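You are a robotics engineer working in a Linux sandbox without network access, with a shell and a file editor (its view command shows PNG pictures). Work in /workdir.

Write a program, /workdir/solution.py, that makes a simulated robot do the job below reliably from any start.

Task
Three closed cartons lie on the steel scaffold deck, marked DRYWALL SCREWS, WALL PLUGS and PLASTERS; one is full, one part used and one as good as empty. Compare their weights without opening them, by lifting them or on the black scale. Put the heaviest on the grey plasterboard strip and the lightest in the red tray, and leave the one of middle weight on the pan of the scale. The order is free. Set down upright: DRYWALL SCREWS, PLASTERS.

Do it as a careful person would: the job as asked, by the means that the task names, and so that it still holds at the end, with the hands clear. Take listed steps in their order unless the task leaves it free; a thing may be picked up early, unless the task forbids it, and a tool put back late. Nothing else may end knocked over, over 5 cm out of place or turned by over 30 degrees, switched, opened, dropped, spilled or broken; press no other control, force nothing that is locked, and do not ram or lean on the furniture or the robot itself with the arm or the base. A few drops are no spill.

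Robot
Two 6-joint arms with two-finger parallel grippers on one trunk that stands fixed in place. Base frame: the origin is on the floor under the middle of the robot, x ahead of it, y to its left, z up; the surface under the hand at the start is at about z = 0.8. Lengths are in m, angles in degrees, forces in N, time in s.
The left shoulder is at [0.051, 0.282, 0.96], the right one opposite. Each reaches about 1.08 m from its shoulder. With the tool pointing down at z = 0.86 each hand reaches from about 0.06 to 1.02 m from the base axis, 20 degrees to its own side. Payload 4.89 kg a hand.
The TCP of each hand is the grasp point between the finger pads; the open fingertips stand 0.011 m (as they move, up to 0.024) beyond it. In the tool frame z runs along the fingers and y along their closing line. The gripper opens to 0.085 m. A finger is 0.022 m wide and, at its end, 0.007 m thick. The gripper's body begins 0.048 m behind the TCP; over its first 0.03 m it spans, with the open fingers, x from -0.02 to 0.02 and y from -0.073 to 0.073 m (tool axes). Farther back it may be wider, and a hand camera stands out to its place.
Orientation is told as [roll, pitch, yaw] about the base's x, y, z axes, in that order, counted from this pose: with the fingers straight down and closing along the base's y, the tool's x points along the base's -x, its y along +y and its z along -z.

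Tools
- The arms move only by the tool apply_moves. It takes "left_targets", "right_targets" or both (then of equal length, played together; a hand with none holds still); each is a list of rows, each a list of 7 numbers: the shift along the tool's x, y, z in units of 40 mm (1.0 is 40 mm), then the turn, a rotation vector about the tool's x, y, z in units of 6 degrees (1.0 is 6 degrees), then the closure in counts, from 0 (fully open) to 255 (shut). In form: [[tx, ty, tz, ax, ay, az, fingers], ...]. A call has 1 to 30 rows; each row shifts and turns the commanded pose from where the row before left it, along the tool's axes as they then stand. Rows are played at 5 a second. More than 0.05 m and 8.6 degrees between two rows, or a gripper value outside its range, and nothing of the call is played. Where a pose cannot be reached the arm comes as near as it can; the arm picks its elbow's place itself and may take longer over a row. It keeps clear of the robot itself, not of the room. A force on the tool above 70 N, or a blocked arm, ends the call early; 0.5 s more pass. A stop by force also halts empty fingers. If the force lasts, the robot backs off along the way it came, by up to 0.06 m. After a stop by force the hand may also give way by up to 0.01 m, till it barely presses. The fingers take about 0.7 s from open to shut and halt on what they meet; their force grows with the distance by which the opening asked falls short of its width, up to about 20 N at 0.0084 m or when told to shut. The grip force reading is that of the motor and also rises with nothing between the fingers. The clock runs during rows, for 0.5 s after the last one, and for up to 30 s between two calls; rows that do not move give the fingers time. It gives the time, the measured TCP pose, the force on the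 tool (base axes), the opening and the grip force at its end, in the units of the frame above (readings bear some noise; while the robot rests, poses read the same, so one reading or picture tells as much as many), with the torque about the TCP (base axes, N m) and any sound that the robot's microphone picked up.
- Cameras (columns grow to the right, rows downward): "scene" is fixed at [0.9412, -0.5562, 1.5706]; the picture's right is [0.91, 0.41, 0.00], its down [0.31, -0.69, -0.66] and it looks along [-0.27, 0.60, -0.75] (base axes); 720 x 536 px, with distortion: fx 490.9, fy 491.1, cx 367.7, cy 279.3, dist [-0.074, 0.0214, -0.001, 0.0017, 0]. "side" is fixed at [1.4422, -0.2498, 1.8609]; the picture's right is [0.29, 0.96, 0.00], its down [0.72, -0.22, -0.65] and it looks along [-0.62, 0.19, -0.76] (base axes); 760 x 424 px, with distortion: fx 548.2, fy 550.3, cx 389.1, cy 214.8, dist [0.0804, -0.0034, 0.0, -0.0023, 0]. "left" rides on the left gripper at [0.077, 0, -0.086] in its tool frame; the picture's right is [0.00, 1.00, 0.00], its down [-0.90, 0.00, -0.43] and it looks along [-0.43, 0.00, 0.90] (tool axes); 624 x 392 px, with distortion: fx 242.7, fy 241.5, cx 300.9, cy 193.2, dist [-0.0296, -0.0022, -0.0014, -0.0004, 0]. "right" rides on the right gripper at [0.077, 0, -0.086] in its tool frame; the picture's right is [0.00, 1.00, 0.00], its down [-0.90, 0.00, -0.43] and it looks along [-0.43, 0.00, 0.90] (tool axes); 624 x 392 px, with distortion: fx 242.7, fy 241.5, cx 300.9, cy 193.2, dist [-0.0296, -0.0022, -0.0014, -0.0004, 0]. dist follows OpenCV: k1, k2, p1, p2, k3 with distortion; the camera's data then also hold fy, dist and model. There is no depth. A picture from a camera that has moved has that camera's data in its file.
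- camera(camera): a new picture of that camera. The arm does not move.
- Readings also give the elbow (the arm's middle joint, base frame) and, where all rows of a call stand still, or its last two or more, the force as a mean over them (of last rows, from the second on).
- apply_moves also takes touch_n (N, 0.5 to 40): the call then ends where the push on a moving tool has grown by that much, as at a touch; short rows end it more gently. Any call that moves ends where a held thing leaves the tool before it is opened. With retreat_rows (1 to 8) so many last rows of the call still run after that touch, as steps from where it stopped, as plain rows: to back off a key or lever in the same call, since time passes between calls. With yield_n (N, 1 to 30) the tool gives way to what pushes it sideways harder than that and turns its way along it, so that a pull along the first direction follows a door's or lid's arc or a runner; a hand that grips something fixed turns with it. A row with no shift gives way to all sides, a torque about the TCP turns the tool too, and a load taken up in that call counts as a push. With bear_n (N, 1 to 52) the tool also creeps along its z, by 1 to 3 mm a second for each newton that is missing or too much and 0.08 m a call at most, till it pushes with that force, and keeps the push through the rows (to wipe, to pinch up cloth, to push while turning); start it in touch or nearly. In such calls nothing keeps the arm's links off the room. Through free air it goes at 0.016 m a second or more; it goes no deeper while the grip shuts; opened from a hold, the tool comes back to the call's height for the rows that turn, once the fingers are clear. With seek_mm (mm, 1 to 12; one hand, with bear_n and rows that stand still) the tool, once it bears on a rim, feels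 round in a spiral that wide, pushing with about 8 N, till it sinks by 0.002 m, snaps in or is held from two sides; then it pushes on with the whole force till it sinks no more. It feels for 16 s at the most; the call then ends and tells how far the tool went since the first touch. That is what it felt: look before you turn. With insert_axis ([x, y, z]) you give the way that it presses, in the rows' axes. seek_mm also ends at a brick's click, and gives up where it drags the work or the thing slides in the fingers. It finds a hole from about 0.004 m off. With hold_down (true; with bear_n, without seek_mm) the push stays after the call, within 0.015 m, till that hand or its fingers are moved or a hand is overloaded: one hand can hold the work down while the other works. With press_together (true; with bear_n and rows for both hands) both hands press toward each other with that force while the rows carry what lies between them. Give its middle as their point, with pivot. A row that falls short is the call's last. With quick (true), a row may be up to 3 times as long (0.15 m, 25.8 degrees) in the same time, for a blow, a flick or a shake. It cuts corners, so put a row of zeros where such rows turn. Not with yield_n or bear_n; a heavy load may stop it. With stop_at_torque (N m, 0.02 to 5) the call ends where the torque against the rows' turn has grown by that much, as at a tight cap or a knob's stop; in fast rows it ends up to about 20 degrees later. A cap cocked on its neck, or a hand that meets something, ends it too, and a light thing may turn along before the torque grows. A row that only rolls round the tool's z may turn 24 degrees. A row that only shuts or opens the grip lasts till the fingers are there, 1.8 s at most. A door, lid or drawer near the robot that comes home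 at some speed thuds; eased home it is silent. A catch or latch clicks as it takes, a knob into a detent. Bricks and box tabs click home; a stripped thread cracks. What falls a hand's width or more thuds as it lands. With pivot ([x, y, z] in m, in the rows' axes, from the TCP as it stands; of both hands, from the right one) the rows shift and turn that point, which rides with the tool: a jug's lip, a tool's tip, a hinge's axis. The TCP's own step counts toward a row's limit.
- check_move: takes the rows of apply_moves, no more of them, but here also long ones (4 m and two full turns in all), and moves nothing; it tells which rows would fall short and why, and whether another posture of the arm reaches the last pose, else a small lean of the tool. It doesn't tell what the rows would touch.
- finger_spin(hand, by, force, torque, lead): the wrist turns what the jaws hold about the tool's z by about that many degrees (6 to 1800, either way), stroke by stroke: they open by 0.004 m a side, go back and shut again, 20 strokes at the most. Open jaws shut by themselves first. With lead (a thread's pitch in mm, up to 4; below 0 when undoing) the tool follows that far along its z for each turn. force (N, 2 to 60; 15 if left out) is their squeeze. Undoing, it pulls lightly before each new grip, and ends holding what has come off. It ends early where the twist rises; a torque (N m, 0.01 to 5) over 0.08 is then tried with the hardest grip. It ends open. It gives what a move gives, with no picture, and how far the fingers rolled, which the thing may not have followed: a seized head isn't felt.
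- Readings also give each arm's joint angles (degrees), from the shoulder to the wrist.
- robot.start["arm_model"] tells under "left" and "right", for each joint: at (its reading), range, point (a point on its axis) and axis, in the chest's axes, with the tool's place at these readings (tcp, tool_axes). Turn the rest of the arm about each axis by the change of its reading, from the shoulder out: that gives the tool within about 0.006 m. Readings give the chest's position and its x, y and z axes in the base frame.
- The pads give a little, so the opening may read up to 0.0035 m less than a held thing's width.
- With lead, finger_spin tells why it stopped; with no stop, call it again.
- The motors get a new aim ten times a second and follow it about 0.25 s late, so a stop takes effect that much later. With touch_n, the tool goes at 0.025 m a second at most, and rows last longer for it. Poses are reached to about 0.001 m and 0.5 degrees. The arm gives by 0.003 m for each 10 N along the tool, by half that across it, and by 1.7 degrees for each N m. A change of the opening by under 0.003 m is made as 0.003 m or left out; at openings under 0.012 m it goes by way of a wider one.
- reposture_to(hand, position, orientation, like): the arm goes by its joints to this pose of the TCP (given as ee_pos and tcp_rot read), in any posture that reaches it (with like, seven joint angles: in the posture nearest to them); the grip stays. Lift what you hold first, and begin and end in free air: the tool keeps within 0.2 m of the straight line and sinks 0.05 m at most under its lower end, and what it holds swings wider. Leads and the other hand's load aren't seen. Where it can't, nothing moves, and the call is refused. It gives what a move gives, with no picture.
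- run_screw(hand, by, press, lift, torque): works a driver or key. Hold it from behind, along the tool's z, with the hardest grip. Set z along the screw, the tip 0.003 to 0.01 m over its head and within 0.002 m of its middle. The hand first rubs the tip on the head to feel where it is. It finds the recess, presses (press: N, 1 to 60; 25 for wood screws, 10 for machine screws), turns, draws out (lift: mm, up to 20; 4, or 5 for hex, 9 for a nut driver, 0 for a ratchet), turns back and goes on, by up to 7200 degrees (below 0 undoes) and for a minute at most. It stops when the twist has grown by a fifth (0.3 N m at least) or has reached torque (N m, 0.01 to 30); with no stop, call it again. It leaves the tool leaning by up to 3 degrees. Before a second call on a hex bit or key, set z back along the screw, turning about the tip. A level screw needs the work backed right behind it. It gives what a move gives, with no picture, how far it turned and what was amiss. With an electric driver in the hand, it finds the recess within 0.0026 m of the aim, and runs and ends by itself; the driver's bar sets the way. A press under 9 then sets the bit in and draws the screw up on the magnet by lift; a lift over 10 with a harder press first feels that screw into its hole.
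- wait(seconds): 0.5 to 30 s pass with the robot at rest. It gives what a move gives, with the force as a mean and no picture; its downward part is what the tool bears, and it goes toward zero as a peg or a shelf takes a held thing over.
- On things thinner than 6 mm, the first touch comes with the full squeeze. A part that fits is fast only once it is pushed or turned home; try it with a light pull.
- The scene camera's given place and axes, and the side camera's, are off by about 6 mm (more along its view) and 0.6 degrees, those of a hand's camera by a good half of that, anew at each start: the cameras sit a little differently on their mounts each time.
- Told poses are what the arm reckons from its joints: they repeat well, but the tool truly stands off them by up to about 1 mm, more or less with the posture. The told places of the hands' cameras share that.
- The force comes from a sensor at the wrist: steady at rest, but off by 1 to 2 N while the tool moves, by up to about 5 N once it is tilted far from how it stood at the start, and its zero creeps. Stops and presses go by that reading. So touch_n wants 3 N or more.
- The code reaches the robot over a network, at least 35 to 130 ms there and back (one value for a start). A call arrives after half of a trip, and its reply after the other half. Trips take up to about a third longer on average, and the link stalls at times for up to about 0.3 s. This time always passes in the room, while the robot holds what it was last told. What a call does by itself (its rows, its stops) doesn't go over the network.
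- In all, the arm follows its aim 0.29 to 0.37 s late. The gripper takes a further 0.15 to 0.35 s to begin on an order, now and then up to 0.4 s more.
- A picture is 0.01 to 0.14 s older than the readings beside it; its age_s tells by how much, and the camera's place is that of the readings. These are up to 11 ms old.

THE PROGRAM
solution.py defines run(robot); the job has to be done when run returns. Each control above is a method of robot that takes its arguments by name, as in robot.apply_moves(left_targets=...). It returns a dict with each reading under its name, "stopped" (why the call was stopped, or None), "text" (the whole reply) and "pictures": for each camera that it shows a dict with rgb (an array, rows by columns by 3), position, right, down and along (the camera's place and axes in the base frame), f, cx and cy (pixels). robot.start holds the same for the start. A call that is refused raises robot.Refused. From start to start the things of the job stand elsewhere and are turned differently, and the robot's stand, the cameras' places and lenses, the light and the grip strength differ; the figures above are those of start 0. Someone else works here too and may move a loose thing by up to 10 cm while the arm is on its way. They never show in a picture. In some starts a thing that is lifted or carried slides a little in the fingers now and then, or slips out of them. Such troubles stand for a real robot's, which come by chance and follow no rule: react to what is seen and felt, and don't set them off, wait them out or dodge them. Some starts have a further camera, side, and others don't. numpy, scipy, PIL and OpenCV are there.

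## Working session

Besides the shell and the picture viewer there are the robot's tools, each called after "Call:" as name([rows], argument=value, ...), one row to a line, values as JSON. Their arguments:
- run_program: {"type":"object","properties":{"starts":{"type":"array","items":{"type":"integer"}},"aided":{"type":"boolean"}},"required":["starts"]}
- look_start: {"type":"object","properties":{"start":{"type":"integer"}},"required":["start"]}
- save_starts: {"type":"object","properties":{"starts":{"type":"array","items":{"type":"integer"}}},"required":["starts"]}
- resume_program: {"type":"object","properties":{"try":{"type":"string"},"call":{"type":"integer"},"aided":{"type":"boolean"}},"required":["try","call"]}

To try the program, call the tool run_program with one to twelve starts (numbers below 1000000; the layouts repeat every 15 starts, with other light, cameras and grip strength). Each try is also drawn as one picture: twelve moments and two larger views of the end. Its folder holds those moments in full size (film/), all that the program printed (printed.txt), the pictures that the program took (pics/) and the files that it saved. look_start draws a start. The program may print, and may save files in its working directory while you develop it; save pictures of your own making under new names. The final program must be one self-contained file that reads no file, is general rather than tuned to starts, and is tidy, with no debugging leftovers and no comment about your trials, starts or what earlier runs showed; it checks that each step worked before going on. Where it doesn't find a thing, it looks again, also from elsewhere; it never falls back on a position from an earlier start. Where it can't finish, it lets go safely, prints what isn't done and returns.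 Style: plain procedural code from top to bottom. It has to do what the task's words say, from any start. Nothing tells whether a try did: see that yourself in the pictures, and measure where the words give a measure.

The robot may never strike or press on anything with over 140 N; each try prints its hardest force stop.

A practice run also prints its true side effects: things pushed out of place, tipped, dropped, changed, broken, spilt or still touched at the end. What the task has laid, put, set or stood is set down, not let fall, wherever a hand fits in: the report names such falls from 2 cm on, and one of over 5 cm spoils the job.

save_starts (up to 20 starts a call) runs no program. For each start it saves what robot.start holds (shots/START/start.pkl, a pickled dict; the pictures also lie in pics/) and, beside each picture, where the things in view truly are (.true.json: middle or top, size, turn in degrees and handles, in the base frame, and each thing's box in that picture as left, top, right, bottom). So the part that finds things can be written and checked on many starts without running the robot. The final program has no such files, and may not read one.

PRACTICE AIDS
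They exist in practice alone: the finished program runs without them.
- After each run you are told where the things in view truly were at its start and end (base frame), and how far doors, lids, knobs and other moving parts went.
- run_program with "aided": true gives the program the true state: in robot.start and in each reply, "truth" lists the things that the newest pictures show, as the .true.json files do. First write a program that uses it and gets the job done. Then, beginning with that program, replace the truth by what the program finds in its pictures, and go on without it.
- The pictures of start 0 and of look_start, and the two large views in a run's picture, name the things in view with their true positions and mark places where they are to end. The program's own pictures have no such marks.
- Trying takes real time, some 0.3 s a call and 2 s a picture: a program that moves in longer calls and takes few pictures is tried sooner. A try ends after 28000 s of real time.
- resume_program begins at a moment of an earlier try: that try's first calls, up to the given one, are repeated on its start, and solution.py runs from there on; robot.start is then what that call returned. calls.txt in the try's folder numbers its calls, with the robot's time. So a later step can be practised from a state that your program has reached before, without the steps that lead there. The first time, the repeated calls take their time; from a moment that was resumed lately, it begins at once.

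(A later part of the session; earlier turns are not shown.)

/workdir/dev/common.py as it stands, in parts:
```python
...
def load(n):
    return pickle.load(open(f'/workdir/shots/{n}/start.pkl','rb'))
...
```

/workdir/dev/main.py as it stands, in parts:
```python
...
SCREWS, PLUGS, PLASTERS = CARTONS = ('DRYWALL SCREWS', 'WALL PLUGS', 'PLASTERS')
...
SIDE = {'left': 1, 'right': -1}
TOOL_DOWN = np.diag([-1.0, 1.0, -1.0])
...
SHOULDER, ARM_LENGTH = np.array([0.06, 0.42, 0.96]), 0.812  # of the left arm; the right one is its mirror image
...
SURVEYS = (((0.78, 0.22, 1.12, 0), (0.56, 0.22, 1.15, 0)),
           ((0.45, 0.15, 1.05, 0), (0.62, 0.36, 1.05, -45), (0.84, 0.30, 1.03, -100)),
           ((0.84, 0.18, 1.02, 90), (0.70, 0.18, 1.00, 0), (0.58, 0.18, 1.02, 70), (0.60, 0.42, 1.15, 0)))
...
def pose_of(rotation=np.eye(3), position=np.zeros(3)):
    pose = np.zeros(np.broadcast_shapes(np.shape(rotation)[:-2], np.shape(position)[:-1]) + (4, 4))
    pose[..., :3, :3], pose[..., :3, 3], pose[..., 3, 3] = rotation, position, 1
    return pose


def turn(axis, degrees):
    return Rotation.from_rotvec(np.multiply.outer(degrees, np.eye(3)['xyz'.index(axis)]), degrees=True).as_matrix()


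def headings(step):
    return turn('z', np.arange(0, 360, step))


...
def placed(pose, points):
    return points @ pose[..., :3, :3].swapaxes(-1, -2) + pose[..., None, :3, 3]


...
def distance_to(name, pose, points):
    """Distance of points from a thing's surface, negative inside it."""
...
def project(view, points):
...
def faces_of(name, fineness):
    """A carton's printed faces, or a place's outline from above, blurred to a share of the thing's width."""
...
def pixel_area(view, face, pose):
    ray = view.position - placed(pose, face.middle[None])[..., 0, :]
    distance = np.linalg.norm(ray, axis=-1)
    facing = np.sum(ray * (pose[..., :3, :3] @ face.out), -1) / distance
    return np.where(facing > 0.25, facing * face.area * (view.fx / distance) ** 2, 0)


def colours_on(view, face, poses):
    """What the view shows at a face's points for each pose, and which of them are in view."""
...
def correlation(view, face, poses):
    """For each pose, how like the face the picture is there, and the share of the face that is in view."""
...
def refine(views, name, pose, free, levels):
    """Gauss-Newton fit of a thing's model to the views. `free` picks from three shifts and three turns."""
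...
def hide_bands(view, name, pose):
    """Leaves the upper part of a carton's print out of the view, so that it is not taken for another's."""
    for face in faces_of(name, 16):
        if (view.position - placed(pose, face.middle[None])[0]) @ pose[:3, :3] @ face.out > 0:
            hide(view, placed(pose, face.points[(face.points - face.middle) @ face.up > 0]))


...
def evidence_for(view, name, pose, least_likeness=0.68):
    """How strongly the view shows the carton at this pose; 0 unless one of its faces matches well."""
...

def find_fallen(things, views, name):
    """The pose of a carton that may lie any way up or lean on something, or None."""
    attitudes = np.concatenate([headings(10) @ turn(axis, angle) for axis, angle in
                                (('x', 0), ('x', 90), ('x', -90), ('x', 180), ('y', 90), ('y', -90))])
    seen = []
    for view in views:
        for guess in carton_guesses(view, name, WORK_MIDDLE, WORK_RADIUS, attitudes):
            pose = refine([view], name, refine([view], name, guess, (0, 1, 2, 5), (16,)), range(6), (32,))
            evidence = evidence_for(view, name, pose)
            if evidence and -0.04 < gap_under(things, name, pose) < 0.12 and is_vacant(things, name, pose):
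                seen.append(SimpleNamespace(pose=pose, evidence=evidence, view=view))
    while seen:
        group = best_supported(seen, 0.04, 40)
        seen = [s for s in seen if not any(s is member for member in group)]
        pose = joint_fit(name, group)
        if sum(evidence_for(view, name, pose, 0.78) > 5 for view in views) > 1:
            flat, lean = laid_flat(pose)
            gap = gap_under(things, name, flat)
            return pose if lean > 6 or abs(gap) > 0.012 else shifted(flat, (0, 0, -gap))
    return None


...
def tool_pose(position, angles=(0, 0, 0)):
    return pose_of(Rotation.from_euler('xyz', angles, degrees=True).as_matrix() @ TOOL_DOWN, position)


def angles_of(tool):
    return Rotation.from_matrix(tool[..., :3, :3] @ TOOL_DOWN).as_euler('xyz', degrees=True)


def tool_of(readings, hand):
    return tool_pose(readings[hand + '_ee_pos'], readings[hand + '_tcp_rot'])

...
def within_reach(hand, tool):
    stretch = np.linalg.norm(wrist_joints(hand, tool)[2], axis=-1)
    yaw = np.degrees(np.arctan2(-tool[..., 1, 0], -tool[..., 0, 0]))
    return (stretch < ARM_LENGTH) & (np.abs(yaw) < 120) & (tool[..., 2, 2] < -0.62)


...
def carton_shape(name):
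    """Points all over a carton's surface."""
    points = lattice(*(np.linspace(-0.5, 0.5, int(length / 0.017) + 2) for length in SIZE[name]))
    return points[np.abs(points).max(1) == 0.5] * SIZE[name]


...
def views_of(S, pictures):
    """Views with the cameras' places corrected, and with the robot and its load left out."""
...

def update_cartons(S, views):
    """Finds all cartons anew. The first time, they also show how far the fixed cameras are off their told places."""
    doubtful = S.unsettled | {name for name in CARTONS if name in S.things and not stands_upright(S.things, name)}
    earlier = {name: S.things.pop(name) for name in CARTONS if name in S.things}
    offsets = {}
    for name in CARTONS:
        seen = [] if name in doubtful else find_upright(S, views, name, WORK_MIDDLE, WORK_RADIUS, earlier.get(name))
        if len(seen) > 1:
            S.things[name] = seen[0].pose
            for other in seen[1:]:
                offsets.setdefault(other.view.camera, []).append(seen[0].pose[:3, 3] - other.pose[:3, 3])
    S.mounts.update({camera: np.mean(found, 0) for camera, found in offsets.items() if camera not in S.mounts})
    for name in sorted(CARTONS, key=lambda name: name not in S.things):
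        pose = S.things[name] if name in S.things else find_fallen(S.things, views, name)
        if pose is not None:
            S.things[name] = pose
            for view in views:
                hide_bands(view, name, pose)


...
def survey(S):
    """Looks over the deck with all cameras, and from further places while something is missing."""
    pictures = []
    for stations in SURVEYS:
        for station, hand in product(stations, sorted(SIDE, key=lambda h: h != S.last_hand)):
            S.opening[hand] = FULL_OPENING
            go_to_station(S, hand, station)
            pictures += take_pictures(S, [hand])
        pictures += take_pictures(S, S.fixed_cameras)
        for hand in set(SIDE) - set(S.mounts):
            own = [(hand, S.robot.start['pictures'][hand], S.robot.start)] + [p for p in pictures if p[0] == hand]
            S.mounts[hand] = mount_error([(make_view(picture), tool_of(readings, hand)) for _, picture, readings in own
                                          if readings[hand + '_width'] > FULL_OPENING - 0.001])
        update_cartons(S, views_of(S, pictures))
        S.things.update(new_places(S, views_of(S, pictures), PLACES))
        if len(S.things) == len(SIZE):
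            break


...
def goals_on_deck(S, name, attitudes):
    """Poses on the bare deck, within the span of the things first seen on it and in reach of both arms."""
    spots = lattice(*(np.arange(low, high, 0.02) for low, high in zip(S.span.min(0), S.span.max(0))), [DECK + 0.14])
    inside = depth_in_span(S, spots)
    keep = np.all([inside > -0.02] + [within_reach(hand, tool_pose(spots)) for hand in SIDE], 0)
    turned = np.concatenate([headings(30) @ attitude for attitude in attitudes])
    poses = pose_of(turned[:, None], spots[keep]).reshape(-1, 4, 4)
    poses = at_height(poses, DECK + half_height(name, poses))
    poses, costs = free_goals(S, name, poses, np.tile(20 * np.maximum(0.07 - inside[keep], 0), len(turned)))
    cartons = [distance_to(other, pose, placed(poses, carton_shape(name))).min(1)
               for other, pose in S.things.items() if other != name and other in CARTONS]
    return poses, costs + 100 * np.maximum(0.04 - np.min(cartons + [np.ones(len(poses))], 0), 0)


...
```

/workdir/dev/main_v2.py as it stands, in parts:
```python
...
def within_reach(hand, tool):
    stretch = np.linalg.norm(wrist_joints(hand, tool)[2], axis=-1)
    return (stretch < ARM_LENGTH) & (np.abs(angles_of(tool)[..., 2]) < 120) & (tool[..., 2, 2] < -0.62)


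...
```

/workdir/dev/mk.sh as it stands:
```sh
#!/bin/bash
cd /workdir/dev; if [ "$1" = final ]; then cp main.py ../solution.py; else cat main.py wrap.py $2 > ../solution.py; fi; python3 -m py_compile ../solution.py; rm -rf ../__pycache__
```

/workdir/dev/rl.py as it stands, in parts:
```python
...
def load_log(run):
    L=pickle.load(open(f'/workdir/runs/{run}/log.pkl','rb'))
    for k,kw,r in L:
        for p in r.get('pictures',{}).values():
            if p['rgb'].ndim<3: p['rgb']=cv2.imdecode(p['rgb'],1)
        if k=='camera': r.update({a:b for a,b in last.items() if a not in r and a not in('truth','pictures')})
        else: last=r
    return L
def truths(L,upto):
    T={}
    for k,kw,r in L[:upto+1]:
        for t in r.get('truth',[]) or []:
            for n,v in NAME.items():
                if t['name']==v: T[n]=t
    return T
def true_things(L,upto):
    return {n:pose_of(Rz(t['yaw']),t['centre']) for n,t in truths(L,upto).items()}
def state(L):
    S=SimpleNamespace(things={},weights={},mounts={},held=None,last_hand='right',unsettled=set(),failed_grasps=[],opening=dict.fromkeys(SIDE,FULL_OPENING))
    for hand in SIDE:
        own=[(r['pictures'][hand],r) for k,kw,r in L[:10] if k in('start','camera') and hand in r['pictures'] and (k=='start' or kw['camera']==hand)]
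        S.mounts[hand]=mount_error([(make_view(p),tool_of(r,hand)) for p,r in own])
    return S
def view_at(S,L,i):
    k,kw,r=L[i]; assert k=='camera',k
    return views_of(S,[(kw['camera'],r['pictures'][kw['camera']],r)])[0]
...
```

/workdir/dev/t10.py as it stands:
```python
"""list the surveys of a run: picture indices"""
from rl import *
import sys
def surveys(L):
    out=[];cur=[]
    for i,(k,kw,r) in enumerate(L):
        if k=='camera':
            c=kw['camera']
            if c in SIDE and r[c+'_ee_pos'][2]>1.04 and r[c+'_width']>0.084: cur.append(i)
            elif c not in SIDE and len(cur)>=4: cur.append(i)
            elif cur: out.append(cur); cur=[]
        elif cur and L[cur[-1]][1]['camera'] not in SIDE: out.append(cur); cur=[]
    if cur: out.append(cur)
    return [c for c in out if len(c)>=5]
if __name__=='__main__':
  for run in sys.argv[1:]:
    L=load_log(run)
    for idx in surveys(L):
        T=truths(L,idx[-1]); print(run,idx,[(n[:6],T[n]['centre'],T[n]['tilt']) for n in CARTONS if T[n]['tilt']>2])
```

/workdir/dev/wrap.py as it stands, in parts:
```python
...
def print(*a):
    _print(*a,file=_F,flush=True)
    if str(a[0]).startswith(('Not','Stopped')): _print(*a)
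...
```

```bash
cd /workdir/dev; python3 - <<'E'
s=open('main.py').read()
def rep(a,b):
    global s
    assert s.count(a)==1,(s.count(a),a)
    s=s.replace(a,b)
rep('''    cartons = [distance_to(other, pose, placed(poses, carton_shape(name))).min(1)
''','''    costs += 10 * np.maximum(poses[:, 0, 2], 0)  # with its top facing away, a carton is hard to stand up
    cartons = [distance_to(other, pose, placed(poses, carton_shape(name))).min(1)
''')
rep('''def angles_of(tool):
    return Rotation.from_matrix(tool[..., :3, :3] @ TOOL_DOWN).as_euler('xyz', degrees=True)
''','''def angles_of(tool):
    """Roll, pitch and yaw."""
    axes = tool[..., :3, :3] @ TOOL_DOWN
    roll, yaw = np.arctan2(axes[..., 2, 1], axes[..., 2, 2]), np.arctan2(axes[..., 1, 0], axes[..., 0, 0])
    return np.degrees(np.stack([roll, -np.arcsin(np.clip(axes[..., 2, 0], -1, 1)), yaw], -1))
''')
rep('''    yaw = np.degrees(np.arctan2(-tool[..., 1, 0], -tool[..., 0, 0]))
    return (stretch < ARM_LENGTH) & (np.abs(yaw) < 120) & (tool[..., 2, 2] < -0.62)''','''    return (stretch < ARM_LENGTH) & (np.abs(angles_of(tool)[..., 2]) < 120) & (tool[..., 2, 2] < -0.62)''')
open('main.py','w').write(s)
E
python3 - <<'E'
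from main import *
a=np.random.default_rng(0).uniform(-80,80,(5,3))*(1,1,2); print(np.abs(angles_of(tool_pose(np.zeros((5,3)),a))-a).max())
E
(python3 t13.py 0 120 > o0.txt 2>&1 & python3 t13.py 1 120 > o1.txt 2>&1; wait); cat o0.txt o1.txt | grep -E "FAIL|^\[|Warn|\([4-9][0-9]\)" | cut -c1-170
```

```text
2.842170943040401e-14
14 DRYWAL OK   z0 S>E(47) E>U(26) U>U*(2) 4s
30 DRYWAL OK   z0 S>E(47) E>U*(7) 3s
38 DRYWAL OK   z16 S>E(48) E>U*(7) 4s
42 DRYWAL OK   z16 S>E(48) E>U*(7) 4s
48 DRYWAL OK   z0 S>E(47) E>U*(8) 4s
54 DRYWAL OK   z0 PLA:U>U(11) S>E(47) E>U(26) U>U*(1) 8s
60 DRYWAL OK   z0 S>E(47) E>U(26) U>U*(3) 5s
74 DRYWAL OK   z0 S>E(47) E>U*(13) 4s
78 PLASTE OK   z0 DRY:U>U(15) DRY:U>U(25) DRY:U>U(35) DRY:U>U(45) D>D(49) D>E(31) E>U*(7) 20s
114 DRYWAL OK   z0 PLA:U>U(13) S>E(47) E>U(26) U>U*(1) 8s
[60, 60, 122]
11 DRYWAL OK   z0 S>E(47) E>U*(8) 4s
27 DRYWAL OK   z0 S>E(48) E>U*(7) 4s
35 DRYWAL OK   z16 S>E(48) E>U*(7) 4s
49 DRYWAL OK   z0 S>E(47) E>U*(7) 3s
57 DRYWAL OK   z16 S>E(48) E>U(26) U>U*(1) 5s
65 DRYWAL OK   z0 S>E(47) E>U*(7) 3s
69 DRYWAL OK   z16 PLA:U>U(11) S>E(48) E>U*(7) 6s
77 DRYWAL OK   z0 S>E(47) E>U*(7) 4s
79 DRYWAL OK   z0 S>E(47) E>U(26) U>U*(1) 5s
81 DRYWAL OK   z16 S>E(48) E>U(26) U>U*(1) 5s
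97 DRYWAL OK   z0 S>E(48) E>U(26) U>U*(2) 9s
101 DRYWAL OK   z16 S>E(48) E>U*(7) 4s
107 DRYWAL OK   z0 S>E(47) E>U*(8) 4s
113 DRYWAL OK   z0 S>E(47) E>U*(7) 4s
117 DRYWAL OK   z16 S>E(48) E>U(27) U>U*(1) 5s
[60, 60, 123]
```

```bash
cd /workdir/dev; sed -i 's/100 \* np.maximum(0.04 - np.min(cartons/100 * np.maximum(0.06 - np.min(cartons/' main.py; cat > t17.py <<'E'
from rl import *
import main as M
L=load_log('011_start45'); S=state(L); idx=[i for i,(k,kw,r) in enumerate(L) if k=='camera' and 32<=i<=72]
T=true_things(L,72); views=[view_at(S,L,i) for i in idx]; name=PLASTERS; c=T[name][:3,3]
for v in views:
    for n in (SCREWS,PLUGS): hide_bands(v,n,T[n])
att=np.concatenate([headings(5)@turn('y',a) for a in (90,-90)])
hv=[v for v in views if v.camera in SIDE]
P=pose_of(att,c); sc=[sum(evidence_for(v,name,p,0.5) for v in hv) for p in P]; p=refine(hv,name,P[np.argmax(sc)],range(6),(16,32))
tiles=[]
for i,v in zip(idx,views):
    for f in faces_of(name,32):
        a=pixel_area(v,f,p); l,s=correlation(v,f,p[None])
        if a*s[0]>250:
            q=refine([v],name,p,range(6),(32,)); l2,s2=correlation(v,f,q[None])
            seen,shown=colours_on(v,f,q[None]); m=shown[0,:,0]>0
            A=np.c_[np.ones(m.sum()),f.points[m]]; r=lambda x:x-A@np.linalg.lstsq(A,x,rcond=None)[0]
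            x,y=r(seen[0][m]),r(f.colours[m]); g=(x*y).sum()/np.sqrt((x*x).sum()*(y*y).sum())
            ch=[np.corrcoef(seen[0][m][:,k],f.colours[m][:,k])[0,1] for k in (0,1)]
            print(i,v.camera,'%.2f own %.2f nograd %.2f ch %.2f %.2f px %d share %.2f'%(l[0],l2[0],g,*ch,a*s[0],s[0]),'std',seen[0][m].std(0),f.colours[m].std(0))
            uv=project(v,q[None,:3,3])[0].astype(int); im=L[i][2]['pictures'][v.camera]['rgb'].copy(); im[v.image[...,2]<.5]//=2
            im=cv2.copyMakeBorder(im,60,60,60,60,0)[uv[1]:uv[1]+120,uv[0]:uv[0]+120]; tiles.append(cv2.resize(im,(300,300),interpolation=cv2.INTER_CUBIC))
while len(tiles)%4: tiles.append(0*tiles[0])
cv2.imwrite('a.jpg',np.vstack([np.hstack(tiles[k:k+4]) for k in range(0,len(tiles),4)])[:,:,::-1])
E
python3 t17.py
```

```text
34 left 0.47 own 0.77 nograd 0.72 ch 0.73 0.93 px 445 share 1.00 std [0.188 0.093] [0.2   0.154]
36 right 0.71 own 0.81 nograd 0.79 ch 0.77 0.95 px 519 share 1.00 std [0.216 0.114] [0.208 0.153]
39 scene 0.27 own 0.47 nograd 0.31 ch 0.54 0.44 px 487 share 1.00 std [0.321 0.071] [0.2   0.154]
46 right 0.55 own 0.65 nograd 0.62 ch 0.60 0.87 px 393 share 0.68 std [0.204 0.087] [0.191 0.115]
60 right 0.75 own 0.76 nograd 0.80 ch 0.69 0.96 px 1383 share 1.00 std [0.216 0.116] [0.208 0.153]
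62 left 0.34 own 0.68 nograd 0.53 ch 0.65 0.83 px 353 share 0.76 std [0.194 0.091] [0.193 0.139]
64 right 0.75 own 0.76 nograd 0.78 ch 0.70 0.95 px 1069 share 1.00 std [0.241 0.135] [0.208 0.153]
71 scene 0.27 own 0.44 nograd 0.20 ch 0.44 0.63 px 487 share 1.00 std [0.321 0.084] [0.2   0.154]
```

View /workdir/dev/a.jpg

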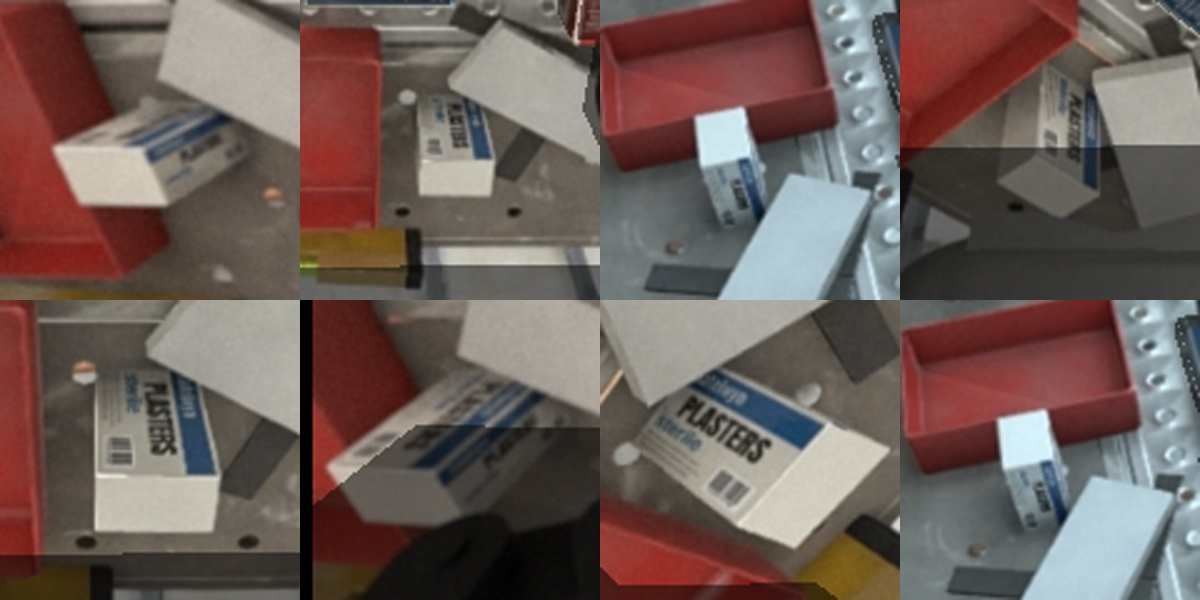

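```bash
cd /workdir/dev; cat > t18.py <<'E'
"""groups that find_fallen weighs: true and false ones"""
from rl import *
import main as M, sys, time
cases=pickle.load(open('cases.pkl','rb'))
L=load_log('011_start45'); S=state(L); idx=[i for i,(k,kw,r) in enumerate(L) if k=='camera' and 32<=i<=72]
for sub in (idx[:5],idx[:12],idx):
    cases.append(('011_start45',len(sub),PLASTERS,S.mounts,[(L[i][1]['camera'],L[i][2]['pictures'][L[i][1]['camera']],{a:b for a,b in L[i][2].items() if a!='pictures'}) for i in sub],true_things(L,72),truths(L,72)))
_jf=M.joint_fit; _ev=M.evidence_for
for run,k,name,mounts,pics,things,T in cases[int(sys.argv[1])::2]:
    S=SimpleNamespace(mounts=mounts,held=None); views=views_of(S,pics)
    others={n:p for n,p in things.items() if n!=name}
    for n in CARTONS:
        if n!=name:
            for v in views: hide_bands(v,n,things[n])
    rec=[]
    def jf(n,g):
        p=_jf(n,g); ls=sorted([(round(float(l[0]),2),int(s[0]*a)) for v in views for f in faces_of(name,32) for a in [pixel_area(v,f,p)] for l,s in [correlation(v,f,p[None])] if a*s[0]>200 and s[0]>.4 and l[0]>.62],reverse=True)
        rec.append((np.linalg.norm(p[:3,3]-T[name]['centre']),sum(_ev(v,name,p,.7) for v in views),ls)); return p
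    M.joint_fit=jf; M.evidence_for=lambda v,n,p,l=0.68: 0 if l>.7 else _ev(v,n,p,l)
    find_fallen(others,views,name)
    print(run[4:],k,name[:6],len(views),'views')
    for d,e,ls in rec:
        if len(ls)>1: print('     ','TRUE ' if d<.02 else 'false %.2f'%d,'e%.0f'%e,ls[:5])
E
(python3 t18.py 0 > o0.txt 2>&1 & python3 t18.py 1 > o1.txt 2>&1; wait); cat o0.txt o1.txt | cut -c1-170
```

```text
start45 1 PLASTE 6 views
start45 4 PLASTE 6 views
start50 3 DRYWAL 6 views
      TRUE  e45 [(0.87, 1334), (0.86, 2419), (0.83, 1582)]
      TRUE  e31 [(0.87, 2427), (0.83, 1566)]
      TRUE  e45 [(0.88, 1339), (0.87, 2390), (0.82, 1600)]
      false 0.44 e14 [(0.74, 3600), (0.64, 570)]
      false 0.40 e13 [(0.73, 3211), (0.65, 647)]
      false 0.33 e6 [(0.72, 662), (0.68, 1193)]
      false 0.33 e11 [(0.73, 465), (0.71, 896), (0.66, 1328)]
start50 6 DRYWAL 6 views
      TRUE  e52 [(0.87, 2373), (0.87, 1362), (0.83, 1548), (0.82, 613)]
      TRUE  e50 [(0.88, 1366), (0.87, 2353), (0.8, 613), (0.76, 1576), (0.67, 869)]
      TRUE  e31 [(0.87, 2388), (0.83, 1526)]
      false 0.41 e14 [(0.74, 3565), (0.7, 510)]
      false 0.41 e19 [(0.74, 3517), (0.73, 465)]
      false 0.31 e6 [(0.72, 656), (0.68, 1175), (0.64, 1253)]
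      false 0.31 e6 [(0.72, 658), (0.68, 1200)]
start50 8 DRYWAL 6 views
      false 1.02 e14 [(0.74, 3596), (0.64, 1653)]
      false 1.02 e15 [(0.75, 3629), (0.62, 924)]
      false 1.02 e5 [(0.75, 431), (0.65, 3213)]
      false 0.92 e5 [(0.73, 541), (0.68, 998), (0.65, 1458)]
start50 10 DRYWAL 6 views
      false 1.01 e13 [(0.72, 3503), (0.65, 1580), (0.65, 1011)]
      false 1.02 e7 [(0.72, 944), (0.66, 1130)]
      false 0.92 e11 [(0.72, 2307), (0.63, 4535)]
      false 0.92 e11 [(0.72, 2307), (0.63, 4535)]
      false 1.02 e6 [(0.77, 455), (0.64, 3262)]
start52 1 WALL P 6 views
      TRUE  e85 [(0.91, 883), (0.9, 3801), (0.9, 2325), (0.84, 2059), (0.74, 983)]
      TRUE  e12 [(0.76, 2010), (0.69, 2979)]
      TRUE  e12 [(0.76, 2010), (0.69, 2979)]
      false 0.02 e14 [(0.84, 895), (0.65, 703)]
      false 0.06 e10 [(0.82, 1050), (0.63, 2141)]
      TRUE  e20 [(0.77, 905), (0.77, 656), (0.7, 634)]
start53 1 DRYWAL 6 views
      TRUE  e95 [(0.95, 2605), (0.93, 2087), (0.87, 3891), (0.81, 1962), (0.77, 751)]
      TRUE  e64 [(0.94, 2716), (0.84, 737), (0.83, 4126), (0.73, 2092)]
      TRUE  e64 [(0.94, 2716), (0.84, 737), (0.83, 4126), (0.73, 2092)]
      TRUE  e29 [(0.96, 3979), (0.64, 2664)]
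      TRUE  e29 [(0.96, 3993), (0.67, 2224)]
      TRUE  e29 [(0.96, 3993), (0.67, 2224)]
      false 0.25 e12 [(0.74, 841), (0.72, 538), (0.7, 3400), (0.7, 1739)]
      false 0.26 e19 [(0.73, 1053), (0.7, 3544), (0.69, 1628), (0.69, 686)]
      false 0.22 e7 [(0.77, 678), (0.65, 4172)]
      false 0.22 e7 [(0.77, 678), (0.65, 4172)]
      false 0.23 e7 [(0.78, 721), (0.7, 4161)]
start63 2 WALL P 6 views
      TRUE  e41 [(0.92, 3154), (0.78, 784), (0.73, 1729)]
      false 0.06 e20 [(0.87, 1350), (0.75, 612)]
start39 4 PLASTE 6 views
      TRUE  e69 [(0.94, 1520), (0.9, 655), (0.88, 489), (0.87, 1978), (0.81, 283)]
      TRUE  e63 [(0.94, 1521), (0.9, 655), (0.88, 488), (0.86, 1980), (0.8, 282)]
      false 0.05 e11 [(0.78, 313), (0.77, 452)]
      TRUE  e13 [(0.89, 278), (0.78, 463)]
      TRUE  e13 [(0.89, 278), (0.78, 463)]
start39 2 PLASTE 6 views
      TRUE  e82 [(0.96, 1291), (0.92, 573), (0.91, 386), (0.86, 1233), (0.86, 586)]
      TRUE  e32 [(0.87, 578), (0.85, 484), (0.81, 375), (0.77, 1227)]
      false 0.03 e17 [(0.79, 523), (0.77, 352), (0.75, 425)]
      TRUE  e18 [(0.94, 549), (0.71, 1230)]
start45 5 PLASTE 5 views
      TRUE  e4 [(0.71, 359), (0.67, 553), (0.64, 480)]
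      TRUE  e4 [(0.71, 358), (0.67, 553), (0.63, 480)]
start45 24 PLASTE 24 views
      TRUE  e23 [(0.79, 1152), (0.76, 428), (0.75, 915)]
      TRUE  e23 [(0.79, 1151), (0.76, 428), (0.75, 913)]
      false 0.02 e12 [(0.8, 686), (0.77, 270)]
      TRUE  e21 [(0.76, 997), (0.74, 1272), (0.72, 475)]
      TRUE  e9 [(0.81, 836), (0.7, 1022), (0.68, 378)]
start45 2 PLASTE 6 views
start50 1 DRYWAL 6 views
      TRUE  e84 [(0.94, 2853), (0.93, 2500), (0.89, 1838), (0.87, 1274), (0.76, 1268)]
      TRUE  e76 [(0.92, 2725), (0.89, 2336), (0.87, 1728), (0.85, 1117), (0.71, 1427)]
      TRUE  e74 [(0.94, 2852), (0.93, 2499), (0.89, 1839), (0.86, 1273)]
      TRUE  e63 [(0.95, 2822), (0.85, 1740), (0.81, 2308), (0.81, 1004)]
      TRUE  e83 [(0.95, 2911), (0.92, 1216), (0.89, 1860), (0.87, 2491), (0.75, 1320)]
      TRUE  e74 [(0.95, 2911), (0.92, 1216), (0.89, 1860), (0.87, 2491)]
      TRUE  e72 [(0.95, 2921), (0.91, 1221), (0.88, 1850), (0.84, 2504)]
      TRUE  e79 [(0.95, 2921), (0.91, 1221), (0.88, 1850), (0.84, 2504), (0.68, 1317)]
start50 5 DRYWAL 6 views
      TRUE  e37 [(0.85, 2183), (0.84, 1444), (0.79, 737)]
      TRUE  e37 [(0.85, 2183), (0.84, 1444), (0.79, 737)]
      false 0.42 e15 [(0.74, 3761), (0.65, 763)]
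      false 0.42 e14 [(0.73, 3565), (0.69, 772)]
      TRUE  e25 [(0.86, 2265), (0.77, 797)]
      false 0.30 e11 [(0.72, 777), (0.72, 404), (0.68, 1212)]
      false 0.42 e6 [(0.74, 639), (0.69, 3374)]
      false 0.43 e6 [(0.74, 667), (0.67, 3352)]
start50 7 DRYWAL 6 views
      TRUE  e41 [(0.86, 2417), (0.86, 1321), (0.77, 1527), (0.64, 958)]
      TRUE  e49 [(0.87, 2394), (0.87, 1325), (0.74, 1552), (0.74, 952)]
      TRUE  e28 [(0.87, 2428), (0.77, 1500)]
      false 0.47 e29 [(0.79, 2162), (0.72, 1943), (0.72, 869)]
      false 0.32 e11 [(0.73, 2251), (0.63, 4551)]
      false 0.32 e11 [(0.73, 2251), (0.63, 4551)]
start50 9 DRYWAL 6 views
      false 1.01 e5 [(0.77, 366), (0.68, 3527)]
start50 12 DRYWAL 6 views
start52 2 WALL P 6 views
      TRUE  e111 [(0.94, 1851), (0.94, 1185), (0.9, 3052), (0.89, 1023), (0.88, 901)]
      TRUE  e108 [(0.94, 1860), (0.91, 1193), (0.9, 3086), (0.89, 917), (0.88, 1059)]
start63 1 WALL P 6 views
      false 0.07 e20 [(0.87, 1324), (0.77, 610)]
start39 3 PLASTE 6 views
      TRUE  e72 [(0.94, 1632), (0.9, 724), (0.89, 442), (0.86, 2061), (0.85, 307)]
      TRUE  e65 [(0.94, 1633), (0.9, 724), (0.89, 441), (0.86, 2063), (0.84, 306)]
      false 0.04 e11 [(0.83, 309), (0.76, 402), (0.62, 297)]
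      false 0.04 e6 [(0.88, 288), (0.65, 322)]
start39 5 PLASTE 6 views
      TRUE  e35 [(0.88, 607), (0.84, 709), (0.82, 413), (0.72, 475), (0.7, 239)]
      TRUE  e29 [(0.88, 601), (0.83, 715), (0.82, 410), (0.68, 474), (0.67, 533)]
      TRUE  e24 [(0.88, 608), (0.82, 414), (0.73, 476), (0.71, 242)]
      TRUE  e16 [(0.88, 584), (0.82, 401), (0.65, 531), (0.63, 488)]
      false 0.03 e13 [(0.85, 684), (0.68, 523)]
      TRUE  e15 [(0.89, 584), (0.8, 403)]
      TRUE  e15 [(0.89, 584), (0.8, 403)]
      TRUE  e15 [(0.89, 585), (0.79, 405)]
start41 1 DRYWAL 6 views
      TRUE  e137 [(0.95, 2773), (0.95, 1823), (0.95, 1802), (0.94, 1164), (0.93, 1263)]
      TRUE  e124 [(0.94, 1871), (0.92, 1204), (0.91, 3003), (0.89, 1962), (0.87, 2481)]
      TRUE  e106 [(0.93, 1889), (0.92, 2983), (0.91, 1971), (0.91, 1217), (0.87, 2470)]
      TRUE  e125 [(0.95, 1810), (0.93, 2341), (0.93, 1276), (0.93, 1177), (0.9, 1794)]
      false 0.05 e26 [(0.87, 1096), (0.84, 1692)]
      false 0.05 e26 [(0.86, 1132), (0.83, 1713)]
      false 0.05 e26 [(0.86, 1132), (0.83, 1713)]
      false 0.20 e11 [(0.72, 2571), (0.65, 835)]
      false 0.05 e26 [(0.84, 1908), (0.82, 1185)]
      false 0.05 e26 [(0.84, 1908), (0.82, 1185)]
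      false 0.05 e25 [(0.84, 1081), (0.82, 1951)]
start45 12 PLASTE 12 views
      TRUE  e4 [(0.71, 359), (0.67, 553), (0.64, 480)]
      TRUE  e4 [(0.71, 358), (0.67, 553), (0.63, 480)]
```

```bash
cd /workdir/dev; python3 - <<'E'
s=open('main.py').read()
def rep(a,b):
    global s
    assert s.count(a)==1,(s.count(a),a)
    s=s.replace(a,b)
rep("def find_fallen(things, views, name):","def find_fallen(things, views, name, least_likeness):")
rep("evidence_for(view, name, pose, 0.78) > 5","evidence_for(view, name, pose, least_likeness) > 5")
rep("def update_cartons(S, views):","def update_cartons(S, views, least_likeness):")
rep("find_fallen(S.things, views, name)","find_fallen(S.things, views, name, least_likeness)")
rep("update_cartons(S, views_of(S, pictures))","update_cartons(S, views_of(S, pictures), 0.735 if stations is SURVEYS[-1] else 0.78)")
open('main.py','w').write(s)
E
sed -i 's/find_fallen(others,views,name)/find_fallen(others,views,name,0.78)/' t12.py t18.py; ./mk.sh dev scen.py; awk 'length>120' main.py
```

```text
(no output)
```

Call:
run_program(starts=[45,50,53,62], aided=true)

```text
start 45: the program ran to its end; ended at 819 s after 337 calls; force stops 0; side effects: none; picture: runs/012_start45/film.png
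truly, at the start (base frame, m): drywall screw box middle [0.676, -0.043, 0.84], turned -178.0 degrees; plasterboard strip middle [0.873, -0.022, 0.81], turned -122.0 degrees; plaster box middle [0.571, 0.085, 0.83], turned 172.0 degrees; reject tray middle [0.88, -0.29, 0.825], turned 0.0 degrees; wall plug box middle [0.686, -0.217, 0.83], turned -90.0 degrees; bench scale pan top [0.67, 0.288, 0.818], turned 0.0 degrees; bench scale middle [0.67, 0.27, 0.809], turned 0.0 degrees; bench scale tare button middle [0.725, 0.184, 0.819], slid to -0.0 (shut 0.0, open 0.002); angle grinder switch middle [0.594, -0.448, 0.877], turned to -0.0 degrees (shut 0.0, open 60.0); grinder wheel middle [0.685, -0.348, 0.851], turned to -0.0 degrees (shut 0.0, open 360.0); angle grinder middle [0.596, -0.467, 0.836], turned 67.0 degrees; cordless screwdriver chuck middle [0.796, 0.428, 0.824], turned to -0.0 degrees (shut 0.0, open 360.0); battery pack middle [0.536, -0.573, 0.845], turned 67.0 degrees; screwdriver direction switch middle [0.868, 0.381, 0.855], turned to -0.0 degrees (shut 0.0, open 60.0)
truly, at the end (base frame, m): drywall screw box middle [0.872, -0.022, 0.856], turned -121.0 degrees; plasterboard strip middle [0.873, -0.021, 0.81], turned -123.0 degrees; plaster box middle [0.88, -0.29, 0.834], turned -179.0 degrees; reject tray middle [0.88, -0.29, 0.825], turned 0.0 degrees; wall plug box middle [0.671, 0.288, 0.848], turned -89.0 degrees; bench scale pan top [0.67, 0.288, 0.818], turned 0.0 degrees; grinder wheel middle [0.685, -0.348, 0.851], turned to -0.0 degrees (shut 0.0, open 360.0); angle grinder switch middle [0.594, -0.448, 0.877], turned to -0.0 degrees (shut 0.0, open 60.0); bench scale middle [0.67, 0.27, 0.809], turned 0.0 degrees; bench scale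 tare button middle [0.725, 0.184, 0.819], slid to -0.0 (shut 0.0, open 0.002); angle grinder middle [0.596, -0.467, 0.836], turned 67.0 degrees
truly, parts that move: bench scale tare button slides from 0 (shut) to 2 (open) mm: -0 at the start, -0 to -0 on the way, -0 at the end; angle grinder switch turns from 0 (shut) to 60 (open) degrees: -0 at the start, -0 to -0 on the way, -0 at the end; grinder wheel turns from 0 (shut) to 360 (open) degrees: -0 at the start, -0 to -0 on the way, -0 at the end; cordless screwdriver chuck turns from 0 (shut) to 360 (open) degrees: -0 at the start, -0 to -0 on the way, -0 at the end; screwdriver direction switch turns from 0 (shut) to 60 (open) degrees: -0 at the start, -0 to -0 on the way, -0 at the end; cordless screwdriver run button slides from 0 (shut) to 4 (open) mm: -0 at the start, -0 to -0 on the way, -0 at the end; pack A catch turns from 0 (shut) to 28 (open) degrees: -0 at the start, -0 to -0 on the way, -0 at the end

start 50: the program ran to its end; ended at 434 s after 224 calls; force stops 0; side effects: none; picture: runs/012_start50/film.png
truly, at the start (base frame, m): drywall screw box middle [0.558, 0.021, 0.84], turned 58.0 degrees; plasterboard strip middle [0.823, 0.028, 0.81], turned -122.0 degrees; plaster box middle [0.645, 0.146, 0.83], turned -175.0 degrees; reject tray middle [0.83, -0.24, 0.825], turned 0.0 degrees; wall plug box middle [0.562, -0.17, 0.83], turned 163.0 degrees; bench scale pan top [0.62, 0.338, 0.818], turned 0.0 degrees; grinder wheel middle [0.635, -0.298, 0.851], turned to -0.0 degrees (shut 0.0, open 360.0); angle grinder switch middle [0.544, -0.398, 0.877], turned to -0.0 degrees (shut 0.0, open 60.0); bench scale middle [0.62, 0.32, 0.809], turned 0.0 degrees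; angle grinder middle [0.546, -0.417, 0.836], turned 67.0 degrees; bench scale tare button middle [0.675, 0.234, 0.819], slid to -0.0 (shut 0.0, open 0.002); grinding disc middle [0.722, -0.427, 0.803], turned 30.0 degrees; steel square middle [0.81, -0.064, 0.802], turned -22.0 degrees; battery pack middle [0.486, -0.523, 0.845], turned 67.0 degrees; cordless screwdriver chuck middle [0.746, 0.478, 0.824], turned to -0.0 degrees (shut 0.0, open 360.0); screwdriver direction switch middle [0.818, 0.431, 0.855], turned to -0.0 degrees (shut 0.0, open 60.0)
truly, at the end (base frame, m): drywall screw box middle [0.823, 0.027, 0.856], turned 60.0 degrees; plasterboard strip middle [0.823, 0.028, 0.81], turned -122.0 degrees; plaster box middle [0.832, -0.241, 0.834], turned -179.0 degrees; reject tray middle [0.83, -0.24, 0.825], turned 0.0 degrees; wall plug box middle [0.62, 0.336, 0.848], turned 180.0 degrees; bench scale pan top [0.62, 0.338, 0.818], turned 0.0 degrees; grinder wheel middle [0.635, -0.298, 0.851], turned to -0.0 degrees (shut 0.0, open 360.0); angle grinder switch middle [0.544, -0.398, 0.877], turned to -0.0 degrees (shut 0.0, open 60.0); bench scale tare button middle [0.675, 0.234, 0.819], slid to -0.0 (shut 0.0, open 0.002); angle grinder middle [0.546, -0.417, 0.836], turned 67.0 degrees; bench scale middle [0.62, 0.32, 0.809], turned 0.0 degrees; grinding disc middle [0.722, -0.427, 0.803], turned 30.0 degrees; battery pack middle [0.486, -0.523, 0.845], turned 67.0 degrees; screwdriver direction switch middle [0.818, 0.431, 0.855], turned to -0.0 degrees (shut 0.0, open 60.0)
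truly, parts that move: grinder wheel turns from 0 (shut) to 360 (open) degrees: -0 at the start, -0 to -0 on the way, -0 at the end; angle grinder switch turns from 0 (shut) to 60 (open) degrees: -0 at the start, -0 to -0 on the way, -0 at the end; bench scale tare button slides from 0 (shut) to 2 (open) mm: -0 at the start, -0 to -0 on the way, -0 at the end; cordless screwdriver chuck turns from 0 (shut) to 360 (open) degrees: -0 at the start, -0 to -0 on the way, -0 at the end; screwdriver direction switch turns from 0 (shut) to 60 (open) degrees: -0 at the start, -0 to -0 on the way, -0 at the end; cordless screwdriver run button slides from 0 (shut) to 4 (open) mm: -0 at the start, -0 to -0 on the way, -0 at the end; pack A catch turns from 0 (shut) to 28 (open) degrees: -0 at the start, -0 to -0 on the way, -0 at the end

start 53: the program ran to its end; ended at 393 s after 213 calls; force stops 0; side effects: none; picture: runs/012_start53/film.png
truly, at the start (base frame, m): drywall screw box middle [0.514, 0.026, 0.84], turned 124.0 degrees; plasterboard strip middle [0.773, 0.028, 0.81], turned -122.0 degrees; plaster box middle [0.515, 0.151, 0.83], turned 9.0 degrees; reject tray middle [0.78, -0.24, 0.825], turned 0.0 degrees; wall plug box middle [0.492, -0.156, 0.83], turned -175.0 degrees; bench scale pan top [0.57, 0.338, 0.818], turned 0.0 degrees; grinder wheel middle [0.585, -0.298, 0.851], turned to -0.0 degrees (shut 0.0, open 360.0); angle grinder switch middle [0.494, -0.398, 0.877], turned to -0.0 degrees (shut 0.0, open 60.0); angle grinder middle [0.496, -0.417, 0.836], turned 67.0 degrees; grinding disc middle [0.672, -0.427, 0.803], turned 30.0 degrees; bench scale tare button middle [0.625, 0.234, 0.819], slid to -0.0 (shut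 0.0, open 0.002); bench scale middle [0.57, 0.32, 0.809], turned 0.0 degrees; tape measure middle [0.805, -0.454, 0.818], turned -40.0 degrees; steel square middle [0.76, -0.064, 0.802], turned -22.0 degrees; screwdriver direction switch middle [0.768, 0.431, 0.855], turned to -0.0 degrees (shut 0.0, open 60.0); battery pack middle [0.436, -0.523, 0.845], turned 67.0 degrees
truly, at the end (base frame, m): drywall screw box middle [0.775, 0.027, 0.856], turned -120.0 degrees; plasterboard strip middle [0.771, 0.029, 0.81], turned -122.0 degrees; plaster box middle [0.782, -0.242, 0.834], turned 1.0 degrees; reject tray middle [0.78, -0.24, 0.825], turned 0.0 degrees; wall plug box middle [0.571, 0.341, 0.848], turned 180.0 degrees; bench scale pan top [0.57, 0.338, 0.818], turned 0.0 degrees; grinder wheel middle [0.585, -0.298, 0.851], turned to -0.0 degrees (shut 0.0, open 360.0); angle grinder switch middle [0.494, -0.398, 0.877], turned to -0.0 degrees (shut 0.0, open 60.0); bench scale tare button middle [0.625, 0.234, 0.819], slid to -0.0 (shut 0.0, open 0.002); bench scale middle [0.57, 0.32, 0.809], turned 0.0 degrees; angle grinder middle [0.496, -0.417, 0.836], turned 67.0 degrees; screwdriver direction switch middle [0.768, 0.431, 0.855], turned to -0.0 degrees (shut 0.0, open 60.0); grinding disc middle [0.672, -0.427, 0.803], turned 30.0 degrees; cordless screwdriver chuck middle [0.696, 0.478, 0.824], turned to -0.0 degrees (shut 0.0, open 360.0); steel square middle [0.76, -0.064, 0.802], turned -22.0 degrees; battery pack middle [0.436, -0.523, 0.845], turned 67.0 degrees
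truly, parts that move: grinder wheel turns from 0 (shut) to 360 (open) degrees: -0 at the start, -0 to -0 on the way, -0 at the end; angle grinder switch turns from 0 (shut) to 60 (open) degrees: -0 at the start, -0 to -0 on the way, -0 at the end; bench scale tare button slides from 0 (shut) to 2 (open) mm: -0 at the start, -0 to -0 on the way, -0 at the end; screwdriver direction switch turns from 0 (shut) to 60 (open) degrees: -0 at the start, -0 to -0 on the way, -0 at the end; cordless screwdriver chuck turns from 0 (shut) to 360 (open) degrees: -0 at the start, -0 to -0 on the way, -0 at the end; cordless screwdriver run button slides from 0 (shut) to 4 (open) mm: -0 at the start, -0 to -0 on the way, -0 at the end; pack A catch turns from 0 (shut) to 28 (open) degrees: -0 at the start, -0 to -0 on the way, -0 at the end

start 62: the program ran to its end; ended at 403 s after 200 calls; force stops 0; side effects: none; picture: runs/012_start62/film.png
truly, at the start (base frame, m): drywall screw box middle [0.489, 0.012, 0.84], turned 129.0 degrees; plasterboard strip middle [0.773, 0.028, 0.81], turned -122.0 degrees; plaster box middle [0.469, 0.148, 0.83], turned 15.0 degrees; reject tray middle [0.78, -0.24, 0.825], turned 0.0 degrees; wall plug box middle [0.585, -0.137, 0.83], turned -91.0 degrees; bench scale pan top [0.57, 0.338, 0.818], turned 0.0 degrees; bench scale tare button middle [0.625, 0.234, 0.819], slid to -0.0 (shut 0.0, open 0.002); angle grinder switch middle [0.494, -0.398, 0.877], turned to -0.0 degrees (shut 0.0, open 60.0); grinder wheel middle [0.585, -0.298, 0.851], turned to -0.0 degrees (shut 0.0, open 360.0); bench scale middle [0.57, 0.32, 0.809], turned 0.0 degrees; angle grinder middle [0.496, -0.417, 0.836], turned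 67.0 degrees; battery pack middle [0.436, -0.523, 0.845], turned 67.0 degrees; screwdriver direction switch middle [0.768, 0.431, 0.855], turned to -0.0 degrees (shut 0.0, open 60.0); grinding disc middle [0.672, -0.427, 0.803], turned 30.0 degrees; steel square middle [0.76, -0.064, 0.802], turned -22.0 degrees; cordless screwdriver chuck middle [0.696, 0.478, 0.824], turned to -0.0 degrees (shut 0.0, open 360.0)
truly, at the end (base frame, m): drywall screw box middle [0.769, 0.025, 0.856], turned -121.0 degrees; plasterboard strip middle [0.773, 0.028, 0.81], turned -122.0 degrees; plaster box middle [0.785, -0.24, 0.834], turned 1.0 degrees; reject tray middle [0.78, -0.24, 0.825], turned 0.0 degrees; wall plug box middle [0.571, 0.339, 0.848], turned -90.0 degrees; bench scale pan top [0.57, 0.338, 0.818], turned 0.0 degrees; grinder wheel middle [0.585, -0.298, 0.851], turned to -0.0 degrees (shut 0.0, open 360.0); angle grinder switch middle [0.494, -0.398, 0.877], turned to -0.0 degrees (shut 0.0, open 60.0); bench scale tare button middle [0.625, 0.234, 0.819], slid to -0.0 (shut 0.0, open 0.002); bench scale middle [0.57, 0.32, 0.809], turned 0.0 degrees; angle grinder middle [0.496, -0.417, 0.836], turned 67.0 degrees; screwdriver direction switch middle [0.768, 0.431, 0.855], turned to -0.0 degrees (shut 0.0, open 60.0); grinding disc middle [0.672, -0.427, 0.803], turned 30.0 degrees; cordless screwdriver chuck middle [0.696, 0.478, 0.824], turned to -0.0 degrees (shut 0.0, open 360.0); steel square middle [0.76, -0.064, 0.802], turned -22.0 degrees; battery pack middle [0.436, -0.523, 0.845], turned 67.0 degrees
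truly, parts that move: bench scale tare button slides from 0 (shut) to 2 (open) mm: -0 at the start, -0 to -0 on the way, -0 at the end; angle grinder switch turns from 0 (shut) to 60 (open) degrees: -0 at the start, -0 to -0 on the way, -0 at the end; grinder wheel turns from 0 (shut) to 360 (open) degrees: -0 at the start, -0 to -0 on the way, -0 at the end; screwdriver direction switch turns from 0 (shut) to 60 (open) degrees: -0 at the start, -0 to -0 on the way, -0 at the end; cordless screwdriver chuck turns from 0 (shut) to 360 (open) degrees: -0 at the start, -0 to -0 on the way, -0 at the end; cordless screwdriver run button slides from 0 (shut) to 4 (open) mm: -0 at the start, -0 to -0 on the way, -0 at the end
```

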